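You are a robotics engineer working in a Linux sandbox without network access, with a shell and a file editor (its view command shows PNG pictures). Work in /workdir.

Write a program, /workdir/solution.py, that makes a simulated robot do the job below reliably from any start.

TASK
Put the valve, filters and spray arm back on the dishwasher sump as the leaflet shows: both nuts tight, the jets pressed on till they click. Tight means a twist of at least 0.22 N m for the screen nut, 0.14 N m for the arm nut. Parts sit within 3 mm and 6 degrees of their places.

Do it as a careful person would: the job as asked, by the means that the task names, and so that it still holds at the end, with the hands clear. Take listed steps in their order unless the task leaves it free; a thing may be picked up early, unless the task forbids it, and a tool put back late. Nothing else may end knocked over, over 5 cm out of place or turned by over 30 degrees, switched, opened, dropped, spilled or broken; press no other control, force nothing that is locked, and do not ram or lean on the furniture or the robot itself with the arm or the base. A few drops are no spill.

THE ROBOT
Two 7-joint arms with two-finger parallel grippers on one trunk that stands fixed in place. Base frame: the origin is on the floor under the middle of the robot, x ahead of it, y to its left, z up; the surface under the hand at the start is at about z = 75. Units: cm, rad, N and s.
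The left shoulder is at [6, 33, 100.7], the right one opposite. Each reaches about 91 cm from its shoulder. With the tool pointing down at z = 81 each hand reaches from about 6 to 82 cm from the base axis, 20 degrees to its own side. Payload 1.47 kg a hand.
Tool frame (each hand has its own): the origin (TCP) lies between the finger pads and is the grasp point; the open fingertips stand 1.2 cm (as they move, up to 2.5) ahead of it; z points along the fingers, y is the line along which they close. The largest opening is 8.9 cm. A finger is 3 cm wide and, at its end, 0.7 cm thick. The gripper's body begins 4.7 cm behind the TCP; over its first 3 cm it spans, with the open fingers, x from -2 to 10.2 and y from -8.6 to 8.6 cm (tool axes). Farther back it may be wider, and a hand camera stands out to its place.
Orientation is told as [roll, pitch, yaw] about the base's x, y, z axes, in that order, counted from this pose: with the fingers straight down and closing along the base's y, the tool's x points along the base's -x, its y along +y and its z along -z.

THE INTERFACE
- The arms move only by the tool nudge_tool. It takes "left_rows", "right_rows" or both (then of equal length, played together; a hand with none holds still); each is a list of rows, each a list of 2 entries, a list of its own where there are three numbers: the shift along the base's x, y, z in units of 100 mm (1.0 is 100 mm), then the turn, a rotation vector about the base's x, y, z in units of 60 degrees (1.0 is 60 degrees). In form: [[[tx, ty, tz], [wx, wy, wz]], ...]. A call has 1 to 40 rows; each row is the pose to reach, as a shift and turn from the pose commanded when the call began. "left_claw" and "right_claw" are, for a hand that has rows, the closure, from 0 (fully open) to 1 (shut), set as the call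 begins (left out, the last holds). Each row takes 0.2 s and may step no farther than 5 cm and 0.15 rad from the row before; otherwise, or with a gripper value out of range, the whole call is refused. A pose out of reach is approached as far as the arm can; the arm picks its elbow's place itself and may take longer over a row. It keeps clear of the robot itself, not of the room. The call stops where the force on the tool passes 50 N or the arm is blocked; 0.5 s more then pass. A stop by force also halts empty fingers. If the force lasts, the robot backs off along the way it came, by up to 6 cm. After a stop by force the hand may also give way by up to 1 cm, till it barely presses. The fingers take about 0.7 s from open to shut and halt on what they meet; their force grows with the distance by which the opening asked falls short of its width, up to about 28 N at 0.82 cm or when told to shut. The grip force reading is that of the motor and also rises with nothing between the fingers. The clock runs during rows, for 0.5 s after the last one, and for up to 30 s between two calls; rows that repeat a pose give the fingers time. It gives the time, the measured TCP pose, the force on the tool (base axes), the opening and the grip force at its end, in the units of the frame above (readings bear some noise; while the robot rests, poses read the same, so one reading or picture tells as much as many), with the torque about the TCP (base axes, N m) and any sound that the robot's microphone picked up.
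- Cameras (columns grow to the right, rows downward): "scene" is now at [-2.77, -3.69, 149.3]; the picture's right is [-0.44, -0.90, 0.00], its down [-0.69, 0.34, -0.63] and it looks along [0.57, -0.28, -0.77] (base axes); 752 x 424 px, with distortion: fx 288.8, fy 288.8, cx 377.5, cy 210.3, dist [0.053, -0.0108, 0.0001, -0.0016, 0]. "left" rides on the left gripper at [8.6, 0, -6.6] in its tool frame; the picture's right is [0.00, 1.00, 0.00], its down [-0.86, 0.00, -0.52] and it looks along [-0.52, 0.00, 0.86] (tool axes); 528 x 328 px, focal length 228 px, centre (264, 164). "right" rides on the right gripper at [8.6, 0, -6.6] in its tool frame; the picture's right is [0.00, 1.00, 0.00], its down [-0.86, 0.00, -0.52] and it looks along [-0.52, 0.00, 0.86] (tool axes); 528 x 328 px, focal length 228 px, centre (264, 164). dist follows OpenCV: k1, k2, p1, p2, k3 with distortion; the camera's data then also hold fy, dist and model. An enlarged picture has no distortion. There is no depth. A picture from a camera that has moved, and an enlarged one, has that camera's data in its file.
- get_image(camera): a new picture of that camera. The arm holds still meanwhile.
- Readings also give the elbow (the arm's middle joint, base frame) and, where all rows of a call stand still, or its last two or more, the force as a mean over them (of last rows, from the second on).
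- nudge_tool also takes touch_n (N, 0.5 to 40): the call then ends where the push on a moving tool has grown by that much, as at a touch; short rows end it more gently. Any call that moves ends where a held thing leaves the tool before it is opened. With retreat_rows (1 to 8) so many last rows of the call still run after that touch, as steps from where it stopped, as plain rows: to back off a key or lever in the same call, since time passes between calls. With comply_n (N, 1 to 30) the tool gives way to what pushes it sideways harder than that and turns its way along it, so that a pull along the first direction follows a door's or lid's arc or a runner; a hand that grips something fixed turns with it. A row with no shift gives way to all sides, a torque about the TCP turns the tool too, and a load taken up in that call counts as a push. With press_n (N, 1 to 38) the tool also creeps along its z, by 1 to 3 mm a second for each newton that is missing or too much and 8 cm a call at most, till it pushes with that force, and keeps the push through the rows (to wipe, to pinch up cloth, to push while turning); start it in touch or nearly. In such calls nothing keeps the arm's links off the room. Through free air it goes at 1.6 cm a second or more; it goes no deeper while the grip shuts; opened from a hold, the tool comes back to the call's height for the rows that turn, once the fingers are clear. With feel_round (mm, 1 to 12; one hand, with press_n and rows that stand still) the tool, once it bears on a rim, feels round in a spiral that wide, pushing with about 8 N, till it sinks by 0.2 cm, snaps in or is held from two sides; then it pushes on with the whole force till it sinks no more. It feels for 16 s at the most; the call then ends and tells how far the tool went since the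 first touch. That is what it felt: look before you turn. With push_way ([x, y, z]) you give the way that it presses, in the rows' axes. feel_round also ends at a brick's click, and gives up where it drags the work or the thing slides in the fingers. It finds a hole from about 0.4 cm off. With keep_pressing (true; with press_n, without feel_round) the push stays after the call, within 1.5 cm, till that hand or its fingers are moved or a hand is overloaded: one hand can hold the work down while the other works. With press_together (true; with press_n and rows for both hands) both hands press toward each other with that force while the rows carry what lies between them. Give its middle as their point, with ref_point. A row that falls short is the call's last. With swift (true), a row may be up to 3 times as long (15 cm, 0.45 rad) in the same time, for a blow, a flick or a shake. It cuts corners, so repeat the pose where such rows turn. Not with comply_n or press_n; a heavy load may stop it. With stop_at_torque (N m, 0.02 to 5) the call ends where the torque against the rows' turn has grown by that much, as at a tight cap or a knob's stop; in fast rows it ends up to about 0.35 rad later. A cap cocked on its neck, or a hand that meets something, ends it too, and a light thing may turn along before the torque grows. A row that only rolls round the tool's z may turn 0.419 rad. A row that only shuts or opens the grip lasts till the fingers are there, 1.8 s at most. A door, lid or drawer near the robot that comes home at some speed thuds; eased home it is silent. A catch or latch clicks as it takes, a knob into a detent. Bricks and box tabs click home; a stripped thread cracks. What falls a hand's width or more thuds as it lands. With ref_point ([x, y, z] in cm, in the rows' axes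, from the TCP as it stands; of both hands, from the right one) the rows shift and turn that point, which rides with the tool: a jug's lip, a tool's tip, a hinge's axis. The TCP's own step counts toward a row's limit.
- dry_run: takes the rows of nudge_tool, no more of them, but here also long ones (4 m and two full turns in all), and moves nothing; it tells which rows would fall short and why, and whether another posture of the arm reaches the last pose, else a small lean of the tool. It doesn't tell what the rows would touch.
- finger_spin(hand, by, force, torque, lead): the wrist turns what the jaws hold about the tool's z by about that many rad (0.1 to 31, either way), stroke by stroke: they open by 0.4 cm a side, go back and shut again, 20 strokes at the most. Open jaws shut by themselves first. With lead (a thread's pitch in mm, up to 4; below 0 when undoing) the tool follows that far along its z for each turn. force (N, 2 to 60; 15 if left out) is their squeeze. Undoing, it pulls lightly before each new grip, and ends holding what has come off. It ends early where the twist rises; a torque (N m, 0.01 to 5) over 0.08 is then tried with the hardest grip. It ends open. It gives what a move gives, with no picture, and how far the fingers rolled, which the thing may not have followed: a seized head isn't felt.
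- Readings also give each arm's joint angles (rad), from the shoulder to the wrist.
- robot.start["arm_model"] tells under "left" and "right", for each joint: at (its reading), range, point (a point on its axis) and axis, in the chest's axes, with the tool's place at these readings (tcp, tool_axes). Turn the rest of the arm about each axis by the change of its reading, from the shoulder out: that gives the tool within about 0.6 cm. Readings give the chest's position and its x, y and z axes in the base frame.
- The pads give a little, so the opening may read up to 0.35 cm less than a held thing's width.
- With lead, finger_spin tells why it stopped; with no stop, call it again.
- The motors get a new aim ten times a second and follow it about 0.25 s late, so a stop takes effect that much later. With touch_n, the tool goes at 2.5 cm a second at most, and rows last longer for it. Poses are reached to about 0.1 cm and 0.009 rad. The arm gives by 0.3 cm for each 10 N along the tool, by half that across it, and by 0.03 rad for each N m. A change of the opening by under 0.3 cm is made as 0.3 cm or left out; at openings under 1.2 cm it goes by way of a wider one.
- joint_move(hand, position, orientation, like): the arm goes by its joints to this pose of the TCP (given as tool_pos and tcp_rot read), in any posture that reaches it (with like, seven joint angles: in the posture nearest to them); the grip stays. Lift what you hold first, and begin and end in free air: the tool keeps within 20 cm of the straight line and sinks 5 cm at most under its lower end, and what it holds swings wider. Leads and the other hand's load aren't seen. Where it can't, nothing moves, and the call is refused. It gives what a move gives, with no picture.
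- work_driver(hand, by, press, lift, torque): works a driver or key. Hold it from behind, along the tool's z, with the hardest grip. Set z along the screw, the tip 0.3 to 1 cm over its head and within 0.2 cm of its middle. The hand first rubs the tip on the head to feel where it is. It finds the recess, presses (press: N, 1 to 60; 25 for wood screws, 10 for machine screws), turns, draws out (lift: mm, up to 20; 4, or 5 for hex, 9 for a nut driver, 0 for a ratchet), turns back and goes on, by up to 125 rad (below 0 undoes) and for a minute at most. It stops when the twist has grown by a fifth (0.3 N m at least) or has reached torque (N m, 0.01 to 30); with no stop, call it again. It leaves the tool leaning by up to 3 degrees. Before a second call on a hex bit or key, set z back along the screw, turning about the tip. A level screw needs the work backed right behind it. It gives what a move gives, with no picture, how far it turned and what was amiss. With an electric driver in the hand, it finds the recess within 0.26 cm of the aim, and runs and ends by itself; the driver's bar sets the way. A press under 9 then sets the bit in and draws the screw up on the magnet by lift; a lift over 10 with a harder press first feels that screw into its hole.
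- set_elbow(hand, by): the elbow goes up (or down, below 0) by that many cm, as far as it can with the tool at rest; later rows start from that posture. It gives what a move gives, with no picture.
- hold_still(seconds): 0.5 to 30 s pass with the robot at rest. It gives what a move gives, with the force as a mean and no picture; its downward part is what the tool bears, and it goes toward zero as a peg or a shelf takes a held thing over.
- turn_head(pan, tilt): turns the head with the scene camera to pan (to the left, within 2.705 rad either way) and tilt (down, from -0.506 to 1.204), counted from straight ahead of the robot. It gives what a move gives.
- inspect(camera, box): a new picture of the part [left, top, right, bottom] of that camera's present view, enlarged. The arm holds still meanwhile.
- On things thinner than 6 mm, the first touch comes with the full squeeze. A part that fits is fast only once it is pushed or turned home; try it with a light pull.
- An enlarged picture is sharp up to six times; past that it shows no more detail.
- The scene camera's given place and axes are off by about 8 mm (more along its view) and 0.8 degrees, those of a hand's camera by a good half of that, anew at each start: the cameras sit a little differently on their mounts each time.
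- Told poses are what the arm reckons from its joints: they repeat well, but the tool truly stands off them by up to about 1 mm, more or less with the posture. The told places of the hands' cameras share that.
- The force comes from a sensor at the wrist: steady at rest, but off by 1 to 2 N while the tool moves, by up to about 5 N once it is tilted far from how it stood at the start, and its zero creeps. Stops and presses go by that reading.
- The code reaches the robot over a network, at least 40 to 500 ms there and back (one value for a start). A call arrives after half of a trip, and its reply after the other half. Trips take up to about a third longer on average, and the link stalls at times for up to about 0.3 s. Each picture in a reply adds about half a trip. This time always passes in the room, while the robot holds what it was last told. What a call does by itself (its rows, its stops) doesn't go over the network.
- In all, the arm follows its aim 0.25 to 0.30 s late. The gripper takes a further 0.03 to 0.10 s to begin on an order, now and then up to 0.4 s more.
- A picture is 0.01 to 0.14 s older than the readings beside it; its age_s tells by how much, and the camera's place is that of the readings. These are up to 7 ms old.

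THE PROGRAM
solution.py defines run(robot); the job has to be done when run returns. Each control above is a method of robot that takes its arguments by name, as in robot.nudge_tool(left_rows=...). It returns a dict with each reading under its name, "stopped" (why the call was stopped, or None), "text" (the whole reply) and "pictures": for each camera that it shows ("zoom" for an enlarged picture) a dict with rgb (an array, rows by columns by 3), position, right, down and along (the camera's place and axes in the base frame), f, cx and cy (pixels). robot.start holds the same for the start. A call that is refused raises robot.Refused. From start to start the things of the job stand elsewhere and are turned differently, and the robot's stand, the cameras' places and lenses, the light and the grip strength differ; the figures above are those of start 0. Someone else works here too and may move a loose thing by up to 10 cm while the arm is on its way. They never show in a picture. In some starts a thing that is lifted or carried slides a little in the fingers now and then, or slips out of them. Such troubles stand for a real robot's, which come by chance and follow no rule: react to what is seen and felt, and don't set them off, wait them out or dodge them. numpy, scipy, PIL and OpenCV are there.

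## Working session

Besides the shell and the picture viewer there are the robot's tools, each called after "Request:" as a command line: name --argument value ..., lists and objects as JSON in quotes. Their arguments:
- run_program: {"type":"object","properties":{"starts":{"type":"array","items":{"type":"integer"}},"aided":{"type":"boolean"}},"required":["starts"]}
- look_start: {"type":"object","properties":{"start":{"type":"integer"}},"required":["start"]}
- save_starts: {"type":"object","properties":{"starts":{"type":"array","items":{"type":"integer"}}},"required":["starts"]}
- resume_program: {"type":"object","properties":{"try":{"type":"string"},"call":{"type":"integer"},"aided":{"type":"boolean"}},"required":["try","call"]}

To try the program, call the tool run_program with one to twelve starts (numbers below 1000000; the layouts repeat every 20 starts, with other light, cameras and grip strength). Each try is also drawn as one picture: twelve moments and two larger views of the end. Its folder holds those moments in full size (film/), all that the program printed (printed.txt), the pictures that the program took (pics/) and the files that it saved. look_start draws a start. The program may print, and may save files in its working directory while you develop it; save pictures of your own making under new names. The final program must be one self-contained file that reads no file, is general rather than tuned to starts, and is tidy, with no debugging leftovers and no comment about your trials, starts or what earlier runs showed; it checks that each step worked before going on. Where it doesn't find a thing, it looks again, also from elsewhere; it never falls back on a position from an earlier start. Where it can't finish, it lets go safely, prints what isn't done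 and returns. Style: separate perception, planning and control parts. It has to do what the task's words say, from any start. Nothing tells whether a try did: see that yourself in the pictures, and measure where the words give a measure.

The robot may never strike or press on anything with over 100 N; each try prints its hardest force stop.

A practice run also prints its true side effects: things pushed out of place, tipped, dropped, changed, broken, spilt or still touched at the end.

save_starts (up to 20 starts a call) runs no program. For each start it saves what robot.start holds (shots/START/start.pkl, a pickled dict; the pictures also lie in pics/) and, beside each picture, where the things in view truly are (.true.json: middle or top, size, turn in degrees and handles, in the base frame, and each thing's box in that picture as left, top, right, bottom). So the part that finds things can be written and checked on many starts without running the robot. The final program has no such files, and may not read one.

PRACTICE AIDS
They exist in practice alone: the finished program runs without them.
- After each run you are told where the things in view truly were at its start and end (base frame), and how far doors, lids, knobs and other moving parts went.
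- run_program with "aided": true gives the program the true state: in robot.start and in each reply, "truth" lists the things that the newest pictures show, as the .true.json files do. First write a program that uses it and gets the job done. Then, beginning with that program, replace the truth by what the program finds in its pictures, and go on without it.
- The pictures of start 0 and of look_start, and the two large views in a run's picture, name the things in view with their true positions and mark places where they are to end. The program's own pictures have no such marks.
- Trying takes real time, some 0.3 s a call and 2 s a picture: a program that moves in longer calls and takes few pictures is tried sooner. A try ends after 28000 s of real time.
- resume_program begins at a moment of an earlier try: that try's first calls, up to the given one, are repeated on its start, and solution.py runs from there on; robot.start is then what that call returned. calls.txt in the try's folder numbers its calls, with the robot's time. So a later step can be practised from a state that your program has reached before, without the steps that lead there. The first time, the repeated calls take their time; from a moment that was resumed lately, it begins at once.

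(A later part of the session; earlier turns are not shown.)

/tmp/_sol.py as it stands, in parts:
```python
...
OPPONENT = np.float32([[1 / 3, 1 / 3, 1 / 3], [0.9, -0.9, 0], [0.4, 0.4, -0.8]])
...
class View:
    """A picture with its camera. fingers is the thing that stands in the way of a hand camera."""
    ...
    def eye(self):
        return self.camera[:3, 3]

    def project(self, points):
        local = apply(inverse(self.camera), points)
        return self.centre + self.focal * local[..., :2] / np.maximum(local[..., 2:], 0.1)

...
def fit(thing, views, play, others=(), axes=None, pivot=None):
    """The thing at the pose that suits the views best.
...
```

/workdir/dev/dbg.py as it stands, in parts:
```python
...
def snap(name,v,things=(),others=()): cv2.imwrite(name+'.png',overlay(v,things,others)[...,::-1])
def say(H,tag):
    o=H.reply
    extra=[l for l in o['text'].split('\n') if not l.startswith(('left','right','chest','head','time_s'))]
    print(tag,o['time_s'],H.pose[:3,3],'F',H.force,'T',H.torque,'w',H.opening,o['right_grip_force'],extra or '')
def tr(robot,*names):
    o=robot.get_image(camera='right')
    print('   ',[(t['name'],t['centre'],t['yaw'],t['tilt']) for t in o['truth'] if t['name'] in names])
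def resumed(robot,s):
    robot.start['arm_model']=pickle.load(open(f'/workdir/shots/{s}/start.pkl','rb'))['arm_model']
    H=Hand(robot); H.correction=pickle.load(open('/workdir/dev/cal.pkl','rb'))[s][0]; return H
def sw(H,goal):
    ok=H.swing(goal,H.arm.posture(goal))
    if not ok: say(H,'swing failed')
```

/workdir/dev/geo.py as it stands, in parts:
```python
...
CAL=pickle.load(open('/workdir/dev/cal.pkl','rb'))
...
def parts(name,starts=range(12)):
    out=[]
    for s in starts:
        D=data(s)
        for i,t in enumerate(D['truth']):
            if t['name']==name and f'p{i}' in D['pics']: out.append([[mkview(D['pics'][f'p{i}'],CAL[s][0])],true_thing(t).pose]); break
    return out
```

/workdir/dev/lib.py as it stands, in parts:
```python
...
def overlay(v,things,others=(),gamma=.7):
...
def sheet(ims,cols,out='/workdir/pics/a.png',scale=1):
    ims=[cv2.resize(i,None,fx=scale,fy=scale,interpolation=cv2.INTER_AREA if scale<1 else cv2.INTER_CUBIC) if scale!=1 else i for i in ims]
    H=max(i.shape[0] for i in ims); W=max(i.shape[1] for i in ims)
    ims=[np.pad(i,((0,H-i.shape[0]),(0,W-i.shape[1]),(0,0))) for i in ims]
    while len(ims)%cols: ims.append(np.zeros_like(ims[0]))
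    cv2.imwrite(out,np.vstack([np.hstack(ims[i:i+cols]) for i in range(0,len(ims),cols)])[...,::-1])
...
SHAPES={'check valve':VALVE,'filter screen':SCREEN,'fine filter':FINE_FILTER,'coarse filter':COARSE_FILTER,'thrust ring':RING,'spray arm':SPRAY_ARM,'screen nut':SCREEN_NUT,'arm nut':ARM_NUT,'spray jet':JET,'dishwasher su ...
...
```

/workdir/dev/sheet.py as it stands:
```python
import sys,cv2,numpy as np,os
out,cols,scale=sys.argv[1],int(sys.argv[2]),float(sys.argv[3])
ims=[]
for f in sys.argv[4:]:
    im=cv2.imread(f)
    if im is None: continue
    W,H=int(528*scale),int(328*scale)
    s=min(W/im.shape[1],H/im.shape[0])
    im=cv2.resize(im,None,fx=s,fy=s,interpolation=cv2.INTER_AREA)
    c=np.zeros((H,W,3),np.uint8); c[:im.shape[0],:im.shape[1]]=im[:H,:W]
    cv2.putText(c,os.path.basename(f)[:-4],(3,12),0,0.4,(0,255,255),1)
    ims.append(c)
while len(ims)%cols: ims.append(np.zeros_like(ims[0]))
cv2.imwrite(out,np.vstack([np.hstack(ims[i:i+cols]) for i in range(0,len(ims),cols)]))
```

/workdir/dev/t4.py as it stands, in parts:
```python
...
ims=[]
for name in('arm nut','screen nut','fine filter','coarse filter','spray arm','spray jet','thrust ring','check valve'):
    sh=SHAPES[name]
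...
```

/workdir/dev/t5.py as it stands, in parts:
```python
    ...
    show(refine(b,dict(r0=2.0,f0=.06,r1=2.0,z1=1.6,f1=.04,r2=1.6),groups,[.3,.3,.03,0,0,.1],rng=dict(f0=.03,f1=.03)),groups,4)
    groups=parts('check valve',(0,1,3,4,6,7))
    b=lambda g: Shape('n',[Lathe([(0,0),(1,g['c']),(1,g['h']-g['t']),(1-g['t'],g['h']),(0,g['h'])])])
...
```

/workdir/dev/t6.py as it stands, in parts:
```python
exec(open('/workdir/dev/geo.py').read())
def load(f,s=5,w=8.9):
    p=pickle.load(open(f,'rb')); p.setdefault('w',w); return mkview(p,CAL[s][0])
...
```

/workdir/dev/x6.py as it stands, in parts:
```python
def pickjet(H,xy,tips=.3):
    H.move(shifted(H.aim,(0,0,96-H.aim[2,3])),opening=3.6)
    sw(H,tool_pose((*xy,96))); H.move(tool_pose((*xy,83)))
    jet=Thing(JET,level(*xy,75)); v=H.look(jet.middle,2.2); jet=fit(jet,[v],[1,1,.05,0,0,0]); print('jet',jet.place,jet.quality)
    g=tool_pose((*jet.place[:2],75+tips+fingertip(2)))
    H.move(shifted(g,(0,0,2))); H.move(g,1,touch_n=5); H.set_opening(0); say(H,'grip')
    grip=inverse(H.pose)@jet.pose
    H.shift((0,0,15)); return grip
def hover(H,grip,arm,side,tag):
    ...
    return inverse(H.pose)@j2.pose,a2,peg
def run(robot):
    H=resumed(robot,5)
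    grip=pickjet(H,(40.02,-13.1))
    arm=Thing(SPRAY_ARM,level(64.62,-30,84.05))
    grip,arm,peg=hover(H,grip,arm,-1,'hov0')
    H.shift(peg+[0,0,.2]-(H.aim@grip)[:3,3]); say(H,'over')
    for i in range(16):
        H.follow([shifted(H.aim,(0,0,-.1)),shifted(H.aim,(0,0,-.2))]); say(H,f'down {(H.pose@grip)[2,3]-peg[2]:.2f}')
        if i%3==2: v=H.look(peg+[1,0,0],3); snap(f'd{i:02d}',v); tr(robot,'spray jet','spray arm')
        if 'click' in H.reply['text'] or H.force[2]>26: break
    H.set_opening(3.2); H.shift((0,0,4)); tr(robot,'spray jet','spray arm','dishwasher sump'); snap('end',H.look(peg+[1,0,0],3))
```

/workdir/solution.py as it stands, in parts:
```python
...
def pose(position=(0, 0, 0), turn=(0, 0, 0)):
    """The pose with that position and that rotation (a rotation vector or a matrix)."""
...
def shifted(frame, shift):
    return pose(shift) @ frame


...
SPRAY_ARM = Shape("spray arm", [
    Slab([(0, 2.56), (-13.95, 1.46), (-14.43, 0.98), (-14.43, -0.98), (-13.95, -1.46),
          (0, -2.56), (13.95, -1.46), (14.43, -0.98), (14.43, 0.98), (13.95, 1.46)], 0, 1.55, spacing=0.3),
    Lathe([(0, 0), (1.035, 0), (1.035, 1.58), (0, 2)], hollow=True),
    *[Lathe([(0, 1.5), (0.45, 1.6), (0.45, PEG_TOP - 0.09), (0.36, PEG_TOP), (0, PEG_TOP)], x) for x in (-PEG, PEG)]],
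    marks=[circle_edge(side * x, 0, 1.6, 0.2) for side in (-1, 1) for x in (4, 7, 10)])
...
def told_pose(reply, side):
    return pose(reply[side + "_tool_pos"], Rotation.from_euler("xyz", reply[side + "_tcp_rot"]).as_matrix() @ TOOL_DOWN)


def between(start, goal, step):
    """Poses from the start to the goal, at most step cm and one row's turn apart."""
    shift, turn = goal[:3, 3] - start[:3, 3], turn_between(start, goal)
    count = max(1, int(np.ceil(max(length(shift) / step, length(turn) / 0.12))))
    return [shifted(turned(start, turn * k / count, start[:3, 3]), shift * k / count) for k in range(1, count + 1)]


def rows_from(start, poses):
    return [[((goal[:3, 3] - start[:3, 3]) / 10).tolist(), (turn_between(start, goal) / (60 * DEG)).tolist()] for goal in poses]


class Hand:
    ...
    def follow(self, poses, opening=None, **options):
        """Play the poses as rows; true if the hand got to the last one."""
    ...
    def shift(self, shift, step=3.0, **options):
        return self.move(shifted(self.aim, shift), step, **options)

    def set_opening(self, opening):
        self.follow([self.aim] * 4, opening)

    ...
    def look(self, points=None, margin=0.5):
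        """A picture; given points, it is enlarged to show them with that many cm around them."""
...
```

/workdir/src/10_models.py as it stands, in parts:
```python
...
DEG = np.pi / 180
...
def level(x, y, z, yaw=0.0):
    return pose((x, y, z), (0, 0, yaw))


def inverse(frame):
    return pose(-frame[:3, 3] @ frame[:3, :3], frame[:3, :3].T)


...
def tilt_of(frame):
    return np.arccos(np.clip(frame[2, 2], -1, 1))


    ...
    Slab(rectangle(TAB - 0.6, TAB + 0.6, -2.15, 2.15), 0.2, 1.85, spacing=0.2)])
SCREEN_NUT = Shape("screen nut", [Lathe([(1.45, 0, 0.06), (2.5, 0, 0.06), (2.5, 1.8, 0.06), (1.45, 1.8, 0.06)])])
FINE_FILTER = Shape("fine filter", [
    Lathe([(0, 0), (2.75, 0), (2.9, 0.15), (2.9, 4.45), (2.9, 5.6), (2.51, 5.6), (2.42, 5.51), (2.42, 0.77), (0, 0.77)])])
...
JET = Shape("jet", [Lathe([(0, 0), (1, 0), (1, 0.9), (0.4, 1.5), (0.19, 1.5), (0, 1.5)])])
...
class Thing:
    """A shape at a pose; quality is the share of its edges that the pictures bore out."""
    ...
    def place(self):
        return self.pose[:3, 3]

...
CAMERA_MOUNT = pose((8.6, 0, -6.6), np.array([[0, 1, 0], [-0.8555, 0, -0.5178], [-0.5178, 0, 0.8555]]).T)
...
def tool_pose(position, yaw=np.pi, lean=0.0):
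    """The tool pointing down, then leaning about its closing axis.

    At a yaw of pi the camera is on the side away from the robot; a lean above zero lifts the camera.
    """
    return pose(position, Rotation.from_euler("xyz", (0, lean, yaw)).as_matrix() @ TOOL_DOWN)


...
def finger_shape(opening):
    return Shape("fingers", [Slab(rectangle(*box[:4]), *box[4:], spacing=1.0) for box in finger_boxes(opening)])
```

View /workdir/pics/a.png

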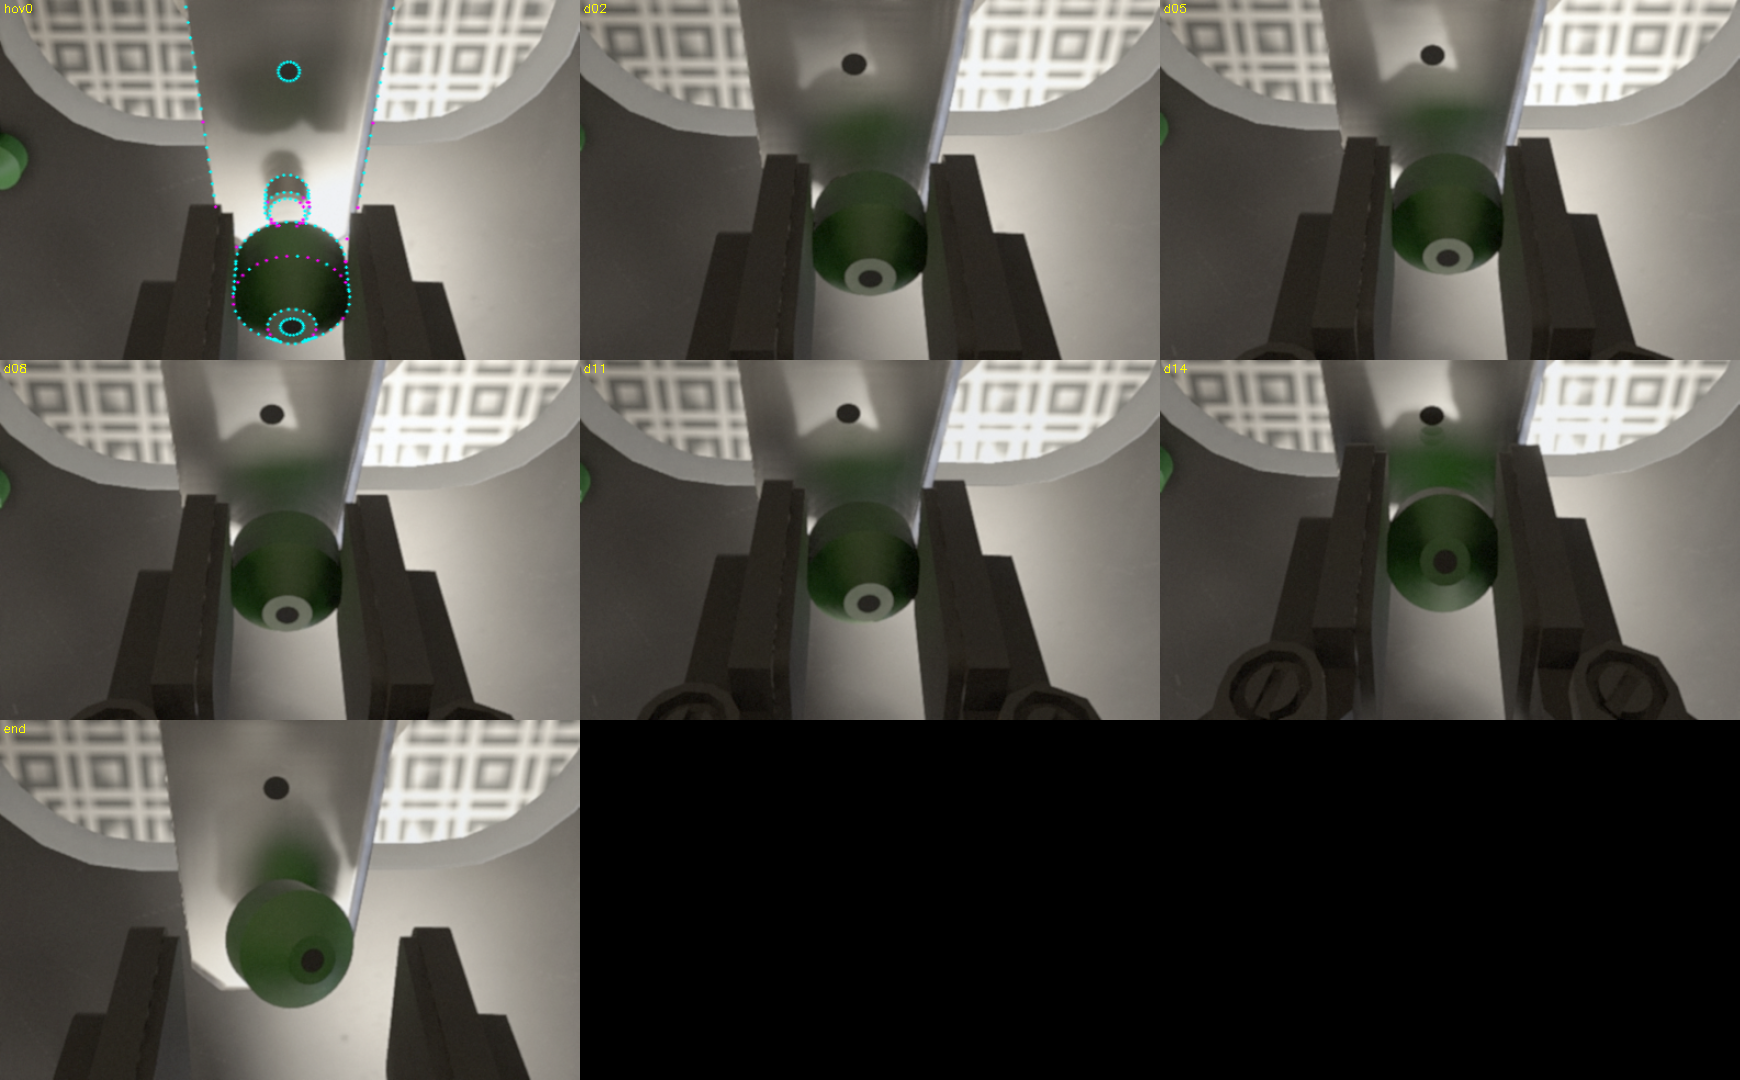

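```bash
cd /workdir; r=runs/015_start5; ls $r/pics | head -20; cat $r/pics/$(ls $r/pics | grep json | head -1); echo; head -20 $r/calls.txt; cat > dev/t7.py <<'E'
exec(open('/workdir/dev/geo.py').read())
def mk(power):
  def edge_map(rgb):
    raw=rgb.astype(np.float32)
    tones = cv2.GaussianBlur((255*((raw+6)/255)**power) @ OPPONENT.T, (0, 0), 1.2)
    gx, gy = (cv2.Scharr(tones, cv2.CV_32F, *order) / 32 for order in ((1, 0), (0, 1)))
    tensor = (gx * gx - gy * gy).sum(2) + 2j * (gx * gy).sum(2)
    strength = np.sqrt(abs(tensor))
    normal = np.sqrt(tensor) / np.maximum(strength, 1e-6)
    rows, columns = np.indices(strength.shape, np.float32)
    beside = {step: cv2.remap(strength, columns + step * normal.real, rows + step * normal.imag, cv2.INTER_LINEAR,
                              borderMode=cv2.BORDER_REPLICATE) for step in (-3, -1, 1, 3)}
    bend = np.maximum(2 * strength - beside[-1] - beside[1], 1e-6)
    offset = (beside[1] - beside[-1]) / (2 * bend)
    ridge = np.clip(1 - abs(offset), 0, 1)
    m=cv2.GaussianBlur(raw.mean(2),(0,0),1.2)+6
    gain=1/(2*np.sqrt(m))/(power*(m/255)**(power-1))
    rise = np.maximum(strength - (beside[-3] + beside[3]) / 2, 0)*gain
    noise = 0.02 + 1.5 * np.percentile(strength*gain, 30)
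    return (ridge * rise ** 2 / (rise ** 2 + noise ** 2) * normal ** 2).astype(np.complex64)
  return edge_map
for power in(.5,1,1.6,2.2):
    edge_map=mk(power); line=''
    for name in('spray jet','thrust ring','check valve','arm nut','screen nut','fine filter'):
        dz=[];q=[]
        for vs,P in parts(name):
            if 'nut' in name: P=P@level(0,0,0,15*DEG)
            f=fit(Thing(SHAPES[name],P),vs,[.4,.4,.6,0,0,.1*('nut' in name)]); dz.append(f.place[2]-75); q.append(f.quality)
        line+=f'{name[-5:]} {np.mean(dz):.2f}±{np.std(dz):.2f} q{np.mean(q):.2f}  '
    print(power,line)
E
python3 dev/t7.py
```

```text
248_zoom.json
248_zoom.png
255_zoom.json
255_zoom.png
260_zoom.json
260_zoom.png
261_right.json
261_right.png
266_zoom.json
266_zoom.png
267_right.json
267_right.png
271_zoom.json
271_zoom.png
272_right.json
272_right.png
276_zoom.json
276_zoom.png
277_right.json
277_right.png
{"position": [48.72, -13.21, 89.64], "right": [-0.0009, -1.0, -0.0018], "down": [-0.8574, -0.0001, 0.5146], "along": [-0.5146, 0.0021, -0.8574], "f": 1201.1, "cx": 256.6, "cy": 184.6, "age_s": 0.025}
1 3.4 s nudge_tool
2 5.2 s nudge_tool
3 6.6 s nudge_tool
4 9.8 s joint_move
5 11.4 s nudge_tool
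6 12.5 s nudge_tool
7 13.5 s nudge_tool
8 15.9 s nudge_tool
9 18.0 s nudge_tool
10 19.6 s nudge_tool
11 19.9 s inspect
12 22.7 s joint_move
13 23.9 s nudge_tool
14 24.2 s inspect
15 25.6 s nudge_tool
16 26.6 s nudge_tool
17 27.6 s nudge_tool
18 29.7 s nudge_tool
19 31.7 s nudge_tool
20 33.3 s nudge_tool
0.5 y jet 0.12±0.08 q0.84   ring 0.06±0.04 q0.76  valve -0.13±0.05 q0.81  m nut -0.07±0.05 q0.72  n nut 0.08±0.03 q0.82  ilter 0.07±0.04 q0.71  
1 y jet 0.11±0.07 q0.84   ring 0.05±0.04 q0.76  valve -0.13±0.05 q0.81  m nut -0.09±0.05 q0.72  n nut 0.07±0.02 q0.82  ilter 0.07±0.04 q0.71  
1.6 y jet 0.11±0.07 q0.84   ring 0.04±0.04 q0.76  valve -0.14±0.04 q0.81  m nut -0.10±0.05 q0.72  n nut 0.06±0.02 q0.81  ilter 0.06±0.04 q0.70  
2.2 y jet 0.10±0.06 q0.84   ring 0.03±0.04 q0.76  valve -0.15±0.04 q0.80  m nut -0.11±0.04 q0.72  n nut 0.05±0.02 q0.80  ilter 0.05±0.05 q0.69  
```

```bash
cd /workdir; cat >> dev/lib.py <<'E'
def runpic(run,n,corr=np.eye(4),w=8.9):
    f=glob.glob(f'/workdir/runs/{run}*/pics/{n:03d}_*.png')[0]
    p=json.load(open(f[:-4]+'.json')); p['rgb']=cv2.imread(f)[...,::-1].copy()
    v=View(p,corr); v.tool=v.told@inverse(CAMERA_MOUNT); v.fingers=Thing(finger_shape(round(w,1)),v.tool); return v
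E
cat > dev/t8.py <<'E'
exec(open('/workdir/dev/geo.py').read())
c=CAL[5][0]
v0=runpic('015',248,c); j=fit(Thing(JET,level(40.02,-13.1,75)),[v0],[.5,.5,.02,0,0,0]); print(j.place)
grip=inverse(tool_pose((40.06,-13.15,77.79)))@j.pose
ims=[]
for n in(255,260,266):
    v=runpic('015',n,c,2.0); jet=Thing(JET,v.tool@grip); print(v.tool[:3,3],jet.place)
    for play in([.4,.1,.3,.02,.15,0],[.4,.1,.03,0,0,0]):
        f=fit(jet,[v],play,axes=v.tool[:3,:3]); print(n,f.place-jet.place,tilt_of(f.pose),f.quality)
        u=v.project(f.middle).astype(int); im=overlay(v,[f,v.fingers],gamma=.5)
        ims.append(cv2.resize(np.pad(im,((200,200),(200,200),(0,0)))[u[1]+200-100:u[1]+200+100,u[0]+200-110:u[0]+200+110],None,fx=2.8,fy=2.8,interpolation=cv2.INTER_CUBIC))
sheet(ims[::2]+ims[1::2],3)
E
python3 dev/t8.py
```

```text
[ 40.053 -13.121  75.004]
[ 52.006 -30.034  90.765] [ 52.011 -30.002  87.98 ]
255 [-0.243 -0.035 -0.129] 0.0 0.7078259587287903
255 [-0.141 -0.033 -0.021] 0.0 0.6659529209136963
[ 52.074 -29.996  88.887] [ 52.078 -29.965  86.102]
260 [-0.201 -0.036 -0.06 ] 0.019897700812488914 0.6857700943946838
260 [-0.117 -0.031 -0.003] 0.0 0.6384568214416504
[ 52.088 -29.984  88.474] [ 52.093 -29.95   85.688]
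266 [-0.204 -0.034 -0.059] 0.023645204884824297 0.6927136778831482
266 [-0.126 -0.031 -0.007] 0.0 0.6422863602638245
```

View /workdir/pics/a.png

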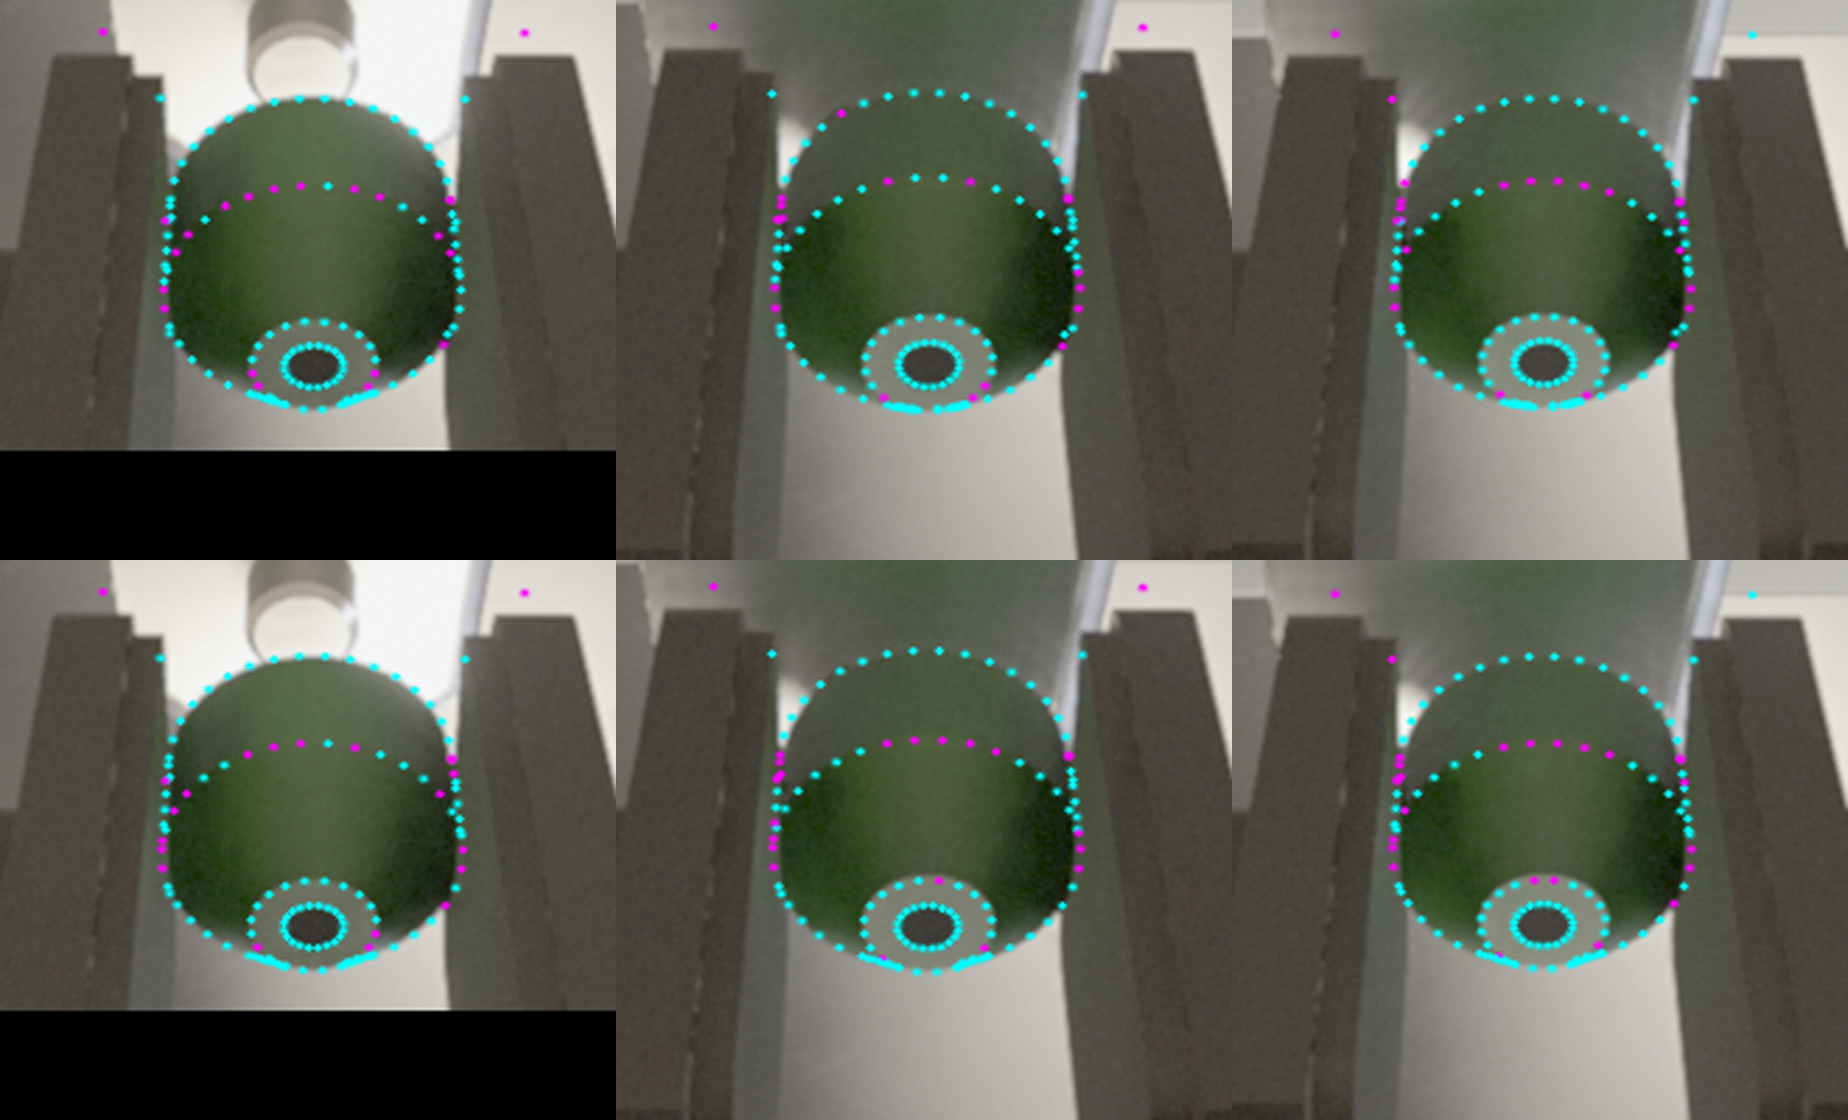

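```bash
cd /workdir; python3 - <<'E'
s=open('dev/x6.py').read()
s=s.replace("[.4,.1,.3,.02,.15,0]","[.3,.1,.03,0,.02,0]")
a=s.index('def run(')
s=s[:a]+'''def run(robot):
    H=resumed(robot,5)
    grip=pickjet(H,(40.02,-13.1))
    arm=Thing(SPRAY_ARM,level(64.62,-30,84.05))
    grip,arm,peg=hover(H,grip,arm,-1,'hov0')
    H.shift(peg+[-.05,0,.2]-(H.aim@grip)[:3,3]); say(H,'over')
    for i in range(16):
        dx=-.06*(H.force[2]>2.5)
        H.follow([shifted(H.aim,(dx/2,0,-.1)),shifted(H.aim,(dx,0,-.2))]); say(H,f'down {(H.pose@grip)[2,3]-peg[2]:.2f}')
        if i%3==2: v=H.look(peg+[1,0,0],3); snap(f'd{i:02d}',v); tr(robot,'spray jet','spray arm')
        if 'click' in H.reply['text'] or H.force[2]>26: break
    tr(robot,'spray jet','spray arm')
    H.set_opening(3.2); H.shift((0,0,4)); tr(robot,'spray jet','spray arm','dishwasher sump'); snap('end',H.look(peg+[1,0,0],3))
'''
open('dev/x6.py','w').write(s)
E
cat src/*.py dev/dbg.py dev/x6.py > solution.py
```

```text
(no output)
```

Request:
resume_program --try "runs/011_start5" --call 200 --aided true

```text
start 5: the program ran to its end; ended at 553 s after 43 calls; force stops 0; side effects: none; picture: runs/016_start5/film.png
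truly, at the start (base frame, cm): check valve middle [37.5, -18.4, 76.3], turned -58.0 degrees; filter screen middle [84.4, -32.8, 75.9], turned -84.0 degrees; fine filter middle [44.4, -27.7, 77.8], turned 112.0 degrees; coarse filter middle [33.9, -24.4, 78.0], turned 159.0 degrees; thrust ring middle [36.4, -36.2, 75.4], turned -120.0 degrees; spray arm middle [66.6, -15.4, 76.1], turned -177.0 degrees; thrust ring middle [23.2, -10.5, 75.4], turned -38.0 degrees; screen nut middle [38.8, -54.2, 75.9], turned 24.0 degrees; arm nut middle [50.2, -46.8, 76.0], turned -95.0 degrees; spray jet middle [39.9, -13.1, 75.7], turned -92.0 degrees; spray jet middle [45.8, -19.1, 75.7], turned -43.0 degrees; dishwasher leaflet middle [68.0, -61.9, 88.3], turned 178.0 degrees; dishwasher sump middle [62.0, -32.2, 81.4], turned -180.0 degrees
truly, at the end (base frame, cm): filter screen middle [62.1, -30.0, 82.1], turned 180.0 degrees; fine filter middle [55.8, -30.0, 79.4], turned 142.0 degrees; coarse filter middle [55.7, -30.1, 80.2], turned 180.0 degrees; spray arm middle [64.5, -30.0, 85.2], turned -173.0 degrees; screen nut middle [64.5, -30.0, 82.4], turned -114.0 degrees; arm nut middle [64.5, -30.0, 87.7], turned 28.0 degrees; spray jet middle [35.5, -57.0, 76.0], turned -90.0 degrees; spray jet middle [45.8, -19.1, 75.7], turned -43.0 degrees; dishwasher sump middle [62.0, -32.1, 81.4], turned -180.0 degrees; dishwasher leaflet middle [68.0, -61.9, 88.3], turned 178.0 degrees
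0.2] T [ 0.   -0.07  0.01] w 1.99 27.9 
down -0.13 526.1 [ 51.8  -29.96  88.98] F [-0.1  0.   0.6] T [ 0.01 -0.02  0.02] w 1.99 27.6 
down -0.35 527.3 [ 51.81 -29.96  88.76] F [0.3 0.  0.9] T [0.01 0.02 0.01] w 1.99 28.3 
    [('spray arm', [64.5, -29.9, 85.3], -175.0, 2), ('spray jet', [51.6, -29.9, 86.7], -92.0, 0), ('spray jet', [45.8, -19.1, 75.7], -43.0, 0)]
down -0.52 529.4 [ 51.84 -29.95  88.59] F [0.5 0.2 0.9] T [-0.01  0.03  0.01] w 1.99 27.7 
down -0.63 530.7 [ 51.83 -29.94  88.48] F [-0.2  0.1  2.7] T [-0.01  0.02  0.  ] w 1.99 28.5 
down -0.67 531.9 [ 51.83 -29.98  88.44] F [-1.1  0.3  6.3] T [-0.02  0.03 -0.01] w 1.99 28.3 
    [('spray arm', [64.5, -30.0, 85.3], -175.0, 4), ('spray jet', [51.6, -30.0, 86.4], -92.0, 0), ('spray jet', [45.8, -19.1, 75.7], -43.0, 0)]
down -0.73 534.0 [ 51.84 -29.95  88.38] F [-1.7  0.1 10.4] T [-0.08  0.11  0.  ] w 1.99 27.9 
down -0.77 535.3 [ 51.86 -29.95  88.34] F [-0.8  0.2  9.7] T [-0.06 -0.11  0.02] w 1.99 27.7 
down -0.81 536.5 [ 51.85 -29.93  88.3 ] F [-2.  0. 14.] T [-0.08  0.02  0.  ] w 1.99 27.7 
    [('spray arm', [64.5, -30.0, 85.3], -175.0, 4), ('spray jet', [51.7, -29.9, 86.3], -93.0, 3), ('spray jet', [45.8, -19.1, 75.7], -43.0, 0)]
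down -0.84 538.6 [ 51.85 -29.92  88.27] F [-1.8 -0.3 17.2] T [-0.17  0.02  0.03] w 1.99 27.7 
down -0.88 539.9 [ 51.87 -29.92  88.23] F [ 0.1  0.  16.1] T [-0.13 -0.09  0.01] w 1.99 28.0 
down -0.92 541.1 [ 51.87 -29.92  88.19] F [-0.1  0.1 19.5] T [-0.18 -0.01  0.03] w 2.04 28.0 
    [('spray arm', [64.5, -30.0, 85.3], -175.0, 4), ('spray jet', [51.7, -29.9, 86.2], -95.0, 6), ('spray jet', [45.8, -19.1, 75.7], -43.0, 0)]
down -1.06 543.2 [ 51.88 -29.91  88.05] F [ 0.   0.8 20.8] T [-0.16  0.02  0.03] w 2.04 27.9 
down -1.10 544.5 [ 51.87 -29.91  88.01] F [-0.1 -0.1 23.2] T [-0.2   0.02  0.01] w 2.04 28.4 
down -1.11 545.7 [ 51.87 -29.91  88.  ] F [-1.2 -0.2 25.3] T [-0.22  0.03  0.01] w 2.04 28.0 
    [('spray arm', [64.5, -30.0, 85.4], -175.0, 5), ('spray jet', [51.7, -29.9, 86.1], -95.0, 8), ('spray jet', [45.8, -19.1, 75.7], -43.0, 0)]
down -1.12 547.8 [ 51.87 -29.9   87.99] F [ 0.   0.1 27.9] T [-0.24  0.06 -0.01] w 2.04 27.7 
    [('spray arm', [64.5, -30.0, 85.4], -175.0, 5), ('spray jet', [51.7, -29.9, 86.1], -95.0, 8), ('spray jet', [45.8, -19.1, 75.7], -43.0, 0)]
    [('spray arm', [64.5, -30.0, 85.2], -173.0, 0), ('spray jet', [35.5, -52.6, 76.0], -90.0, 90), ('spray jet', [45.8, -19.1, 75.7], -43.0, 0), ('dishwasher sump', [62.0, -32.1, 81.4], -180.0, 0)]
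```

```bash
cd /workdir; r=$(ls -d runs/* | tail -1); head -8 $r/printed.txt; python3 dev/sheet.py pics/a.png 3 1.1 $r/hov0.png $r/d*.png $r/end.png
```

```text
jet [ 40.06  -13.121  75.015] 0.860424816608429
grip 515.8 [ 40.07 -13.15  77.77] F [0.2 0.  0.8] T [0.01 0.02 0.02] w 1.99 28.1 
in hand [ 0.001 -0.038 -0.021] 0.003263951915280058 0.6610680818557739
peg [ 51.818 -29.989  86.331] 0.6515496969223022
over 523.6 [ 51.89 -30.01  89.4 ] F [ 0.4 -0.2  0.4] T [0.05 0.04 0.  ] w 1.99 28.0 
down 0.05 524.8 [ 51.79 -29.95  89.16] F [-0.4  0.1  0.2] T [ 0.   -0.07  0.01] w 1.99 27.9 
down -0.13 526.1 [ 51.8  -29.96  88.98] F [-0.1  0.   0.6] T [ 0.01 -0.02  0.02] w 1.99 27.6 
down -0.35 527.3 [ 51.81 -29.96  88.76] F [0.3 0.  0.9] T [0.01 0.02 0.01] w 1.99 28.3 
```

View /workdir/pics/a.png

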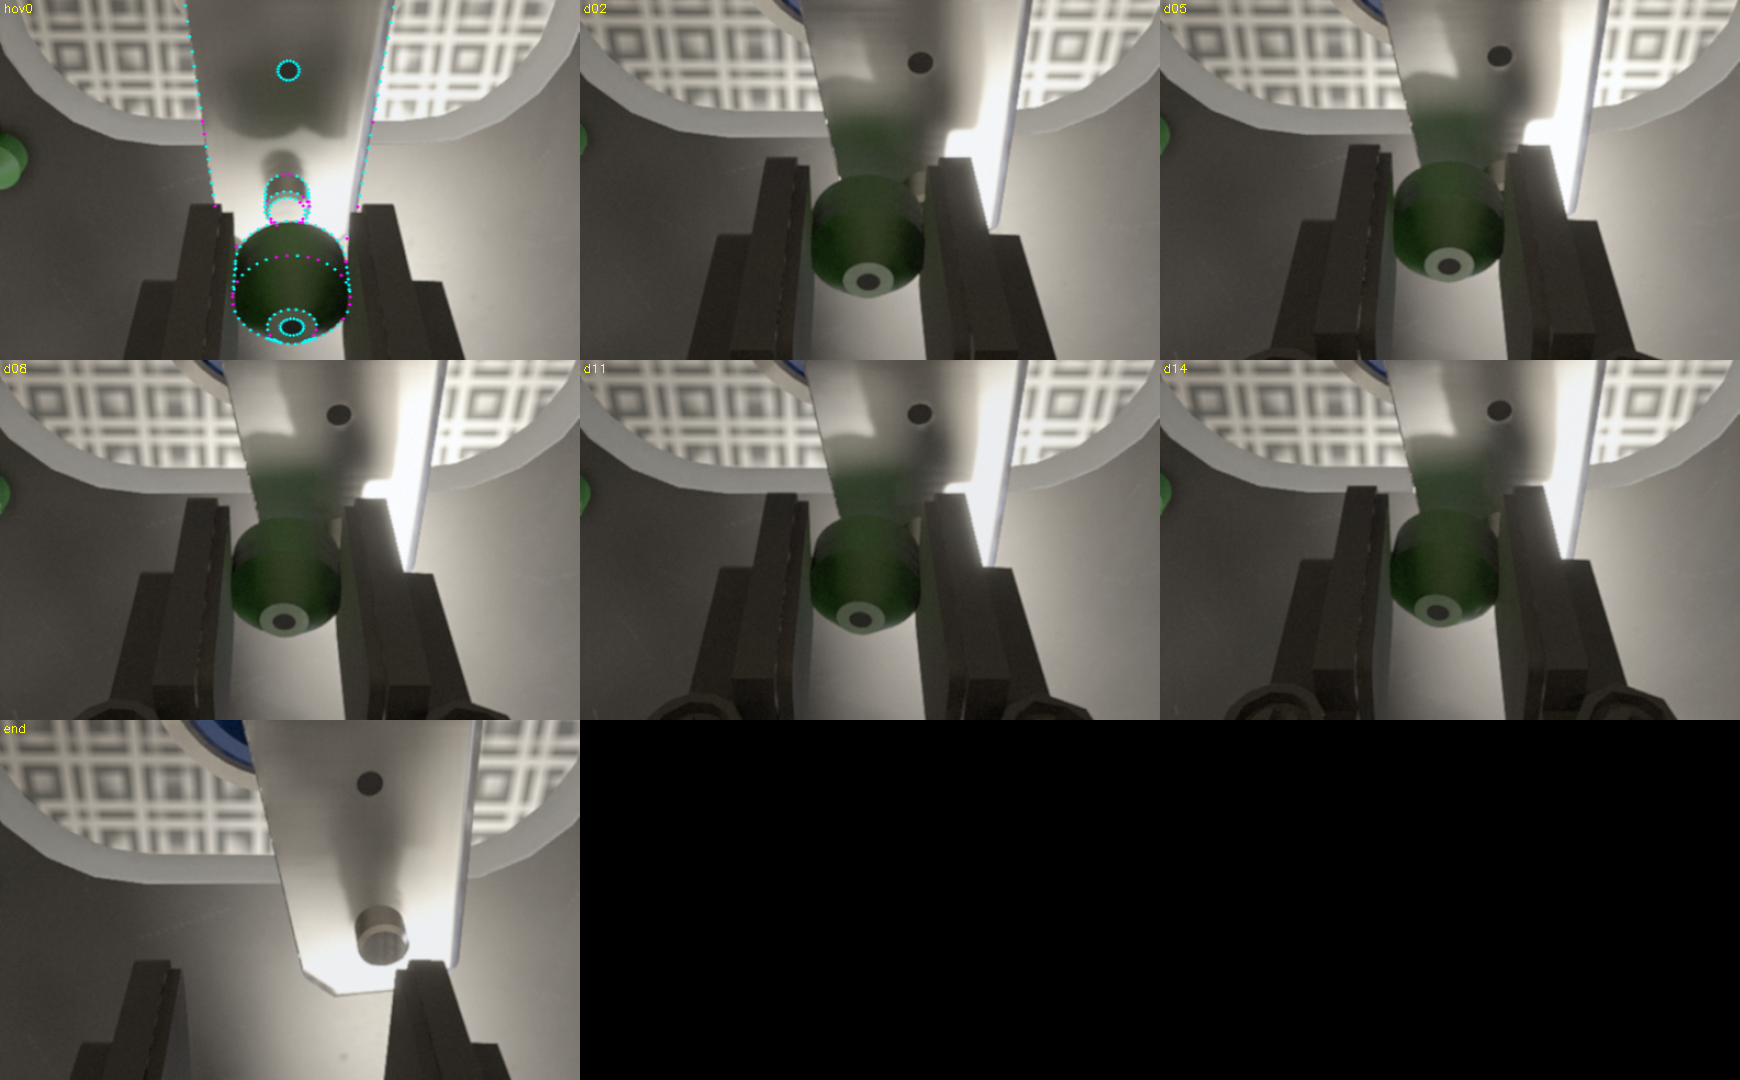

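```bash
cd /workdir; python3 - <<'E'
s=open('dev/x6.py').read()
a=s.index('def run(')
s=s[:a]+'''def run(robot):
    H=resumed(robot,5)
    L=told_pose(robot.start,'left')
    robot.nudge_tool(left_rows=rows_from(L,between(L,tool_pose((35,28,112),0),4)))
    H.shift((0,0,114-H.aim[2,3])); sw(H,tool_pose((40,-13,110)))
    grip=pickjet(H,(40.02,-13.1))
    arm=Thing(SPRAY_ARM,level(66.77,-15.32,75,3*DEG))
    grip,arm,peg=hover(H,grip,arm,-1,'hov0')
    for d in [(.3,0),(-.3,0),(0,.3),(.2,0),(-.2,0),(0,-.2),(.1,0),(-.1,0),(0,.1),(0,0)]:
        H.shift(peg+[*d,.3]-(H.aim@grip)[:3,3]); 
        H.shift((0,0,-1.1),.1,touch_n=2.5); say(H,f'{d} {((H.pose@grip)[:3,3]-peg).round(2)}')
        H.shift((0,0,1))
    tr(robot,'spray jet','spray arm')
    H.shift(peg+[0,0,.2]-(H.aim@grip)[:3,3]); say(H,'over')
    for i in range(20):
        dx=-.04*(H.force[2]>2.5)
        H.follow([shifted(H.aim,(dx/2,0,-.07)),shifted(H.aim,(dx,0,-.14))]); say(H,f'down {(H.pose@grip)[2,3]-peg[2]:.2f}')
        if i%4==3: tr(robot,'spray jet','spray arm')
        if 'click' in H.reply['text'] or H.force[2]>26: break
    tr(robot,'spray jet','spray arm')
    H.set_opening(3.2); H.shift((0,0,4)); tr(robot,'spray jet','spray arm','dishwasher sump'); snap('end',H.look(peg+[1,0,0],3))
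'''
open('dev/x7.py','w').write(s)
E
cat src/*.py dev/dbg.py dev/x7.py > solution.py
```

```text
(no output)
```

Request:
run_program --starts '[5]' --aided true

```text
start 5: the program ran to its end; ended at 94 s after 74 calls; force stops 0; side effects: none; picture: runs/017_start5/film.png
truly, at the start (base frame, cm): check valve middle [37.5, -18.4, 76.3], turned -58.0 degrees; filter screen middle [84.4, -32.8, 75.9], turned -84.0 degrees; fine filter middle [44.4, -27.7, 77.8], turned 112.0 degrees; coarse filter middle [33.9, -24.4, 78.0], turned 159.0 degrees; thrust ring middle [36.4, -36.2, 75.4], turned -120.0 degrees; spray arm middle [66.6, -15.4, 76.1], turned -177.0 degrees; thrust ring middle [23.2, -10.5, 75.4], turned -38.0 degrees; screen nut middle [38.8, -54.2, 75.9], turned 24.0 degrees; arm nut middle [50.2, -46.8, 76.0], turned -95.0 degrees; spray jet middle [39.9, -13.1, 75.7], turned -92.0 degrees; spray jet middle [45.8, -19.1, 75.7], turned -43.0 degrees; dishwasher leaflet middle [68.0, -61.9, 88.3], turned 178.0 degrees; dishwasher sump middle [62.0, -32.2, 81.4], turned -180.0 degrees
truly, at the end (base frame, cm): check valve middle [37.5, -18.4, 76.3], turned -58.0 degrees; filter screen middle [84.4, -32.8, 75.9], turned -84.0 degrees; fine filter middle [44.4, -27.7, 77.8], turned 112.0 degrees; coarse filter middle [33.9, -24.4, 78.0], turned 159.0 degrees; thrust ring middle [36.4, -36.2, 75.4], turned -120.0 degrees; spray arm middle [66.5, -15.4, 76.1], turned -178.0 degrees; thrust ring middle [23.2, -10.5, 75.4], turned -38.0 degrees; screen nut middle [38.8, -54.2, 75.9], turned 24.0 degrees; arm nut middle [50.2, -46.8, 76.0], turned -95.0 degrees; spray jet middle [53.8, -15.8, 77.3], turned -93.0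 degrees; spray jet middle [45.8, -19.1, 75.7], turned -43.0 degrees; dishwasher sump middle [62.0, -32.2, 81.4], turned -180.0 degrees
.2 [ 54.01 -15.9   79.92] F [-0.2 -0.4  3.5] T [-0.02  0.04  0.01] w 1.99 28.3 
down -0.14 68.4 [ 54.01 -15.89  79.9 ] F [ 0.3 -1.2  4.4] T [-0.03  0.03  0.02] w 1.99 27.5 
    [('spray arm', [66.6, -15.3, 76.2], -177.0, 0), ('spray jet', [53.8, -15.9, 77.9], -92.0, 1), ('spray jet', [45.8, -19.1, 75.7], -43.0, 0)]
down -0.18 70.1 [ 53.99 -15.9   79.87] F [ 0.4 -0.5  5.7] T [-0.02  0.02  0.02] w 1.99 27.6 
down -0.21 71.4 [ 53.99 -15.9   79.84] F [-0.4 -0.9  7.4] T [-0.02  0.04  0.02] w 1.99 27.8 
down -0.31 72.6 [ 53.99 -15.88  79.74] F [ 0.7 -1.2  7.8] T [-0.05  0.    0.01] w 1.99 27.6 
down -0.38 73.8 [ 54.   -15.88  79.67] F [-0.4 -1.7  9.8] T [-0.06  0.    0.02] w 1.99 28.0 
    [('spray arm', [66.6, -15.4, 76.2], -178.0, 0), ('spray jet', [53.8, -15.9, 77.7], -92.0, 2), ('spray jet', [45.8, -19.1, 75.7], -43.0, 0)]
down -0.42 75.5 [ 53.99 -15.87  79.63] F [ 0.  -0.9 11.3] T [-0.03 -0.02  0.01] w 1.99 28.1 
down -0.70 76.8 [ 53.98 -15.86  79.35] F [ 1.3 -0.4  8.8] T [ 0.   -0.01  0.01] w 1.99 28.6 ['heard: snap']
down -0.70 78.0 [ 53.97 -15.86  79.35] F [ 2.1 -1.   9.2] T [-0.03 -0.02  0.01] w 1.99 28.1 
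down -0.70 79.2 [ 53.96 -15.85  79.35] F [ 0.2 -1.8 13.1] T [-0.04  0.02  0.  ] w 1.99 28.0 
    [('spray arm', [66.6, -15.4, 76.2], -178.0, 0), ('spray jet', [53.8, -15.9, 77.3], -92.0, 2), ('spray jet', [45.8, -19.1, 75.7], -43.0, 0)]
down -0.71 80.9 [ 53.97 -15.84  79.34] F [-0.3 -2.  14.6] T [-0.05  0.06  0.  ] w 1.99 27.0 
down -0.72 82.2 [ 53.96 -15.84  79.33] F [-0.3 -1.4 16.2] T [-0.03  0.05 -0.01] w 1.99 27.7 
down -0.73 83.4 [ 53.96 -15.83  79.32] F [-0.9 -2.6 19.6] T [-0.05  0.04  0.  ] w 1.99 27.8 
down -0.80 84.6 [ 53.99 -15.82  79.25] F [-1.4 -2.7 20.1] T [-0.06  0.01  0.02] w 1.99 27.9 
    [('spray arm', [66.6, -15.4, 76.2], -178.0, 0), ('spray jet', [53.8, -15.8, 77.3], -93.0, 0), ('spray jet', [45.8, -19.1, 75.7], -43.0, 0)]
down -0.85 86.3 [ 53.99 -15.81  79.2 ] F [-0.7 -1.7 20.4] T [-0.05 -0.03  0.03] w 1.99 28.3 
down -0.88 87.5 [ 53.99 -15.83  79.17] F [ 0.  -2.5 22. ] T [-0.08  0.05  0.05] w 1.99 28.0 
down -0.88 88.8 [ 53.99 -15.83  79.17] F [-2.1 -3.6 26.2] T [-0.06  0.11  0.06] w 1.99 28.2 
    [('spray arm', [66.6, -15.4, 76.1], -178.0, 0), ('spray jet', [53.8, -15.8, 77.3], -93.0, 0), ('spray jet', [45.8, -19.1, 75.7], -43.0, 0)]
    [('spray arm', [66.5, -15.4, 76.1], -178.0, 0), ('spray jet', [53.8, -15.8, 77.3], -93.0, 0), ('spray jet', [45.8, -19.1, 75.7], -43.0, 0), ('dishwasher sump', [62.0, -32.2, 81.4], -180.0, 0)]
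```

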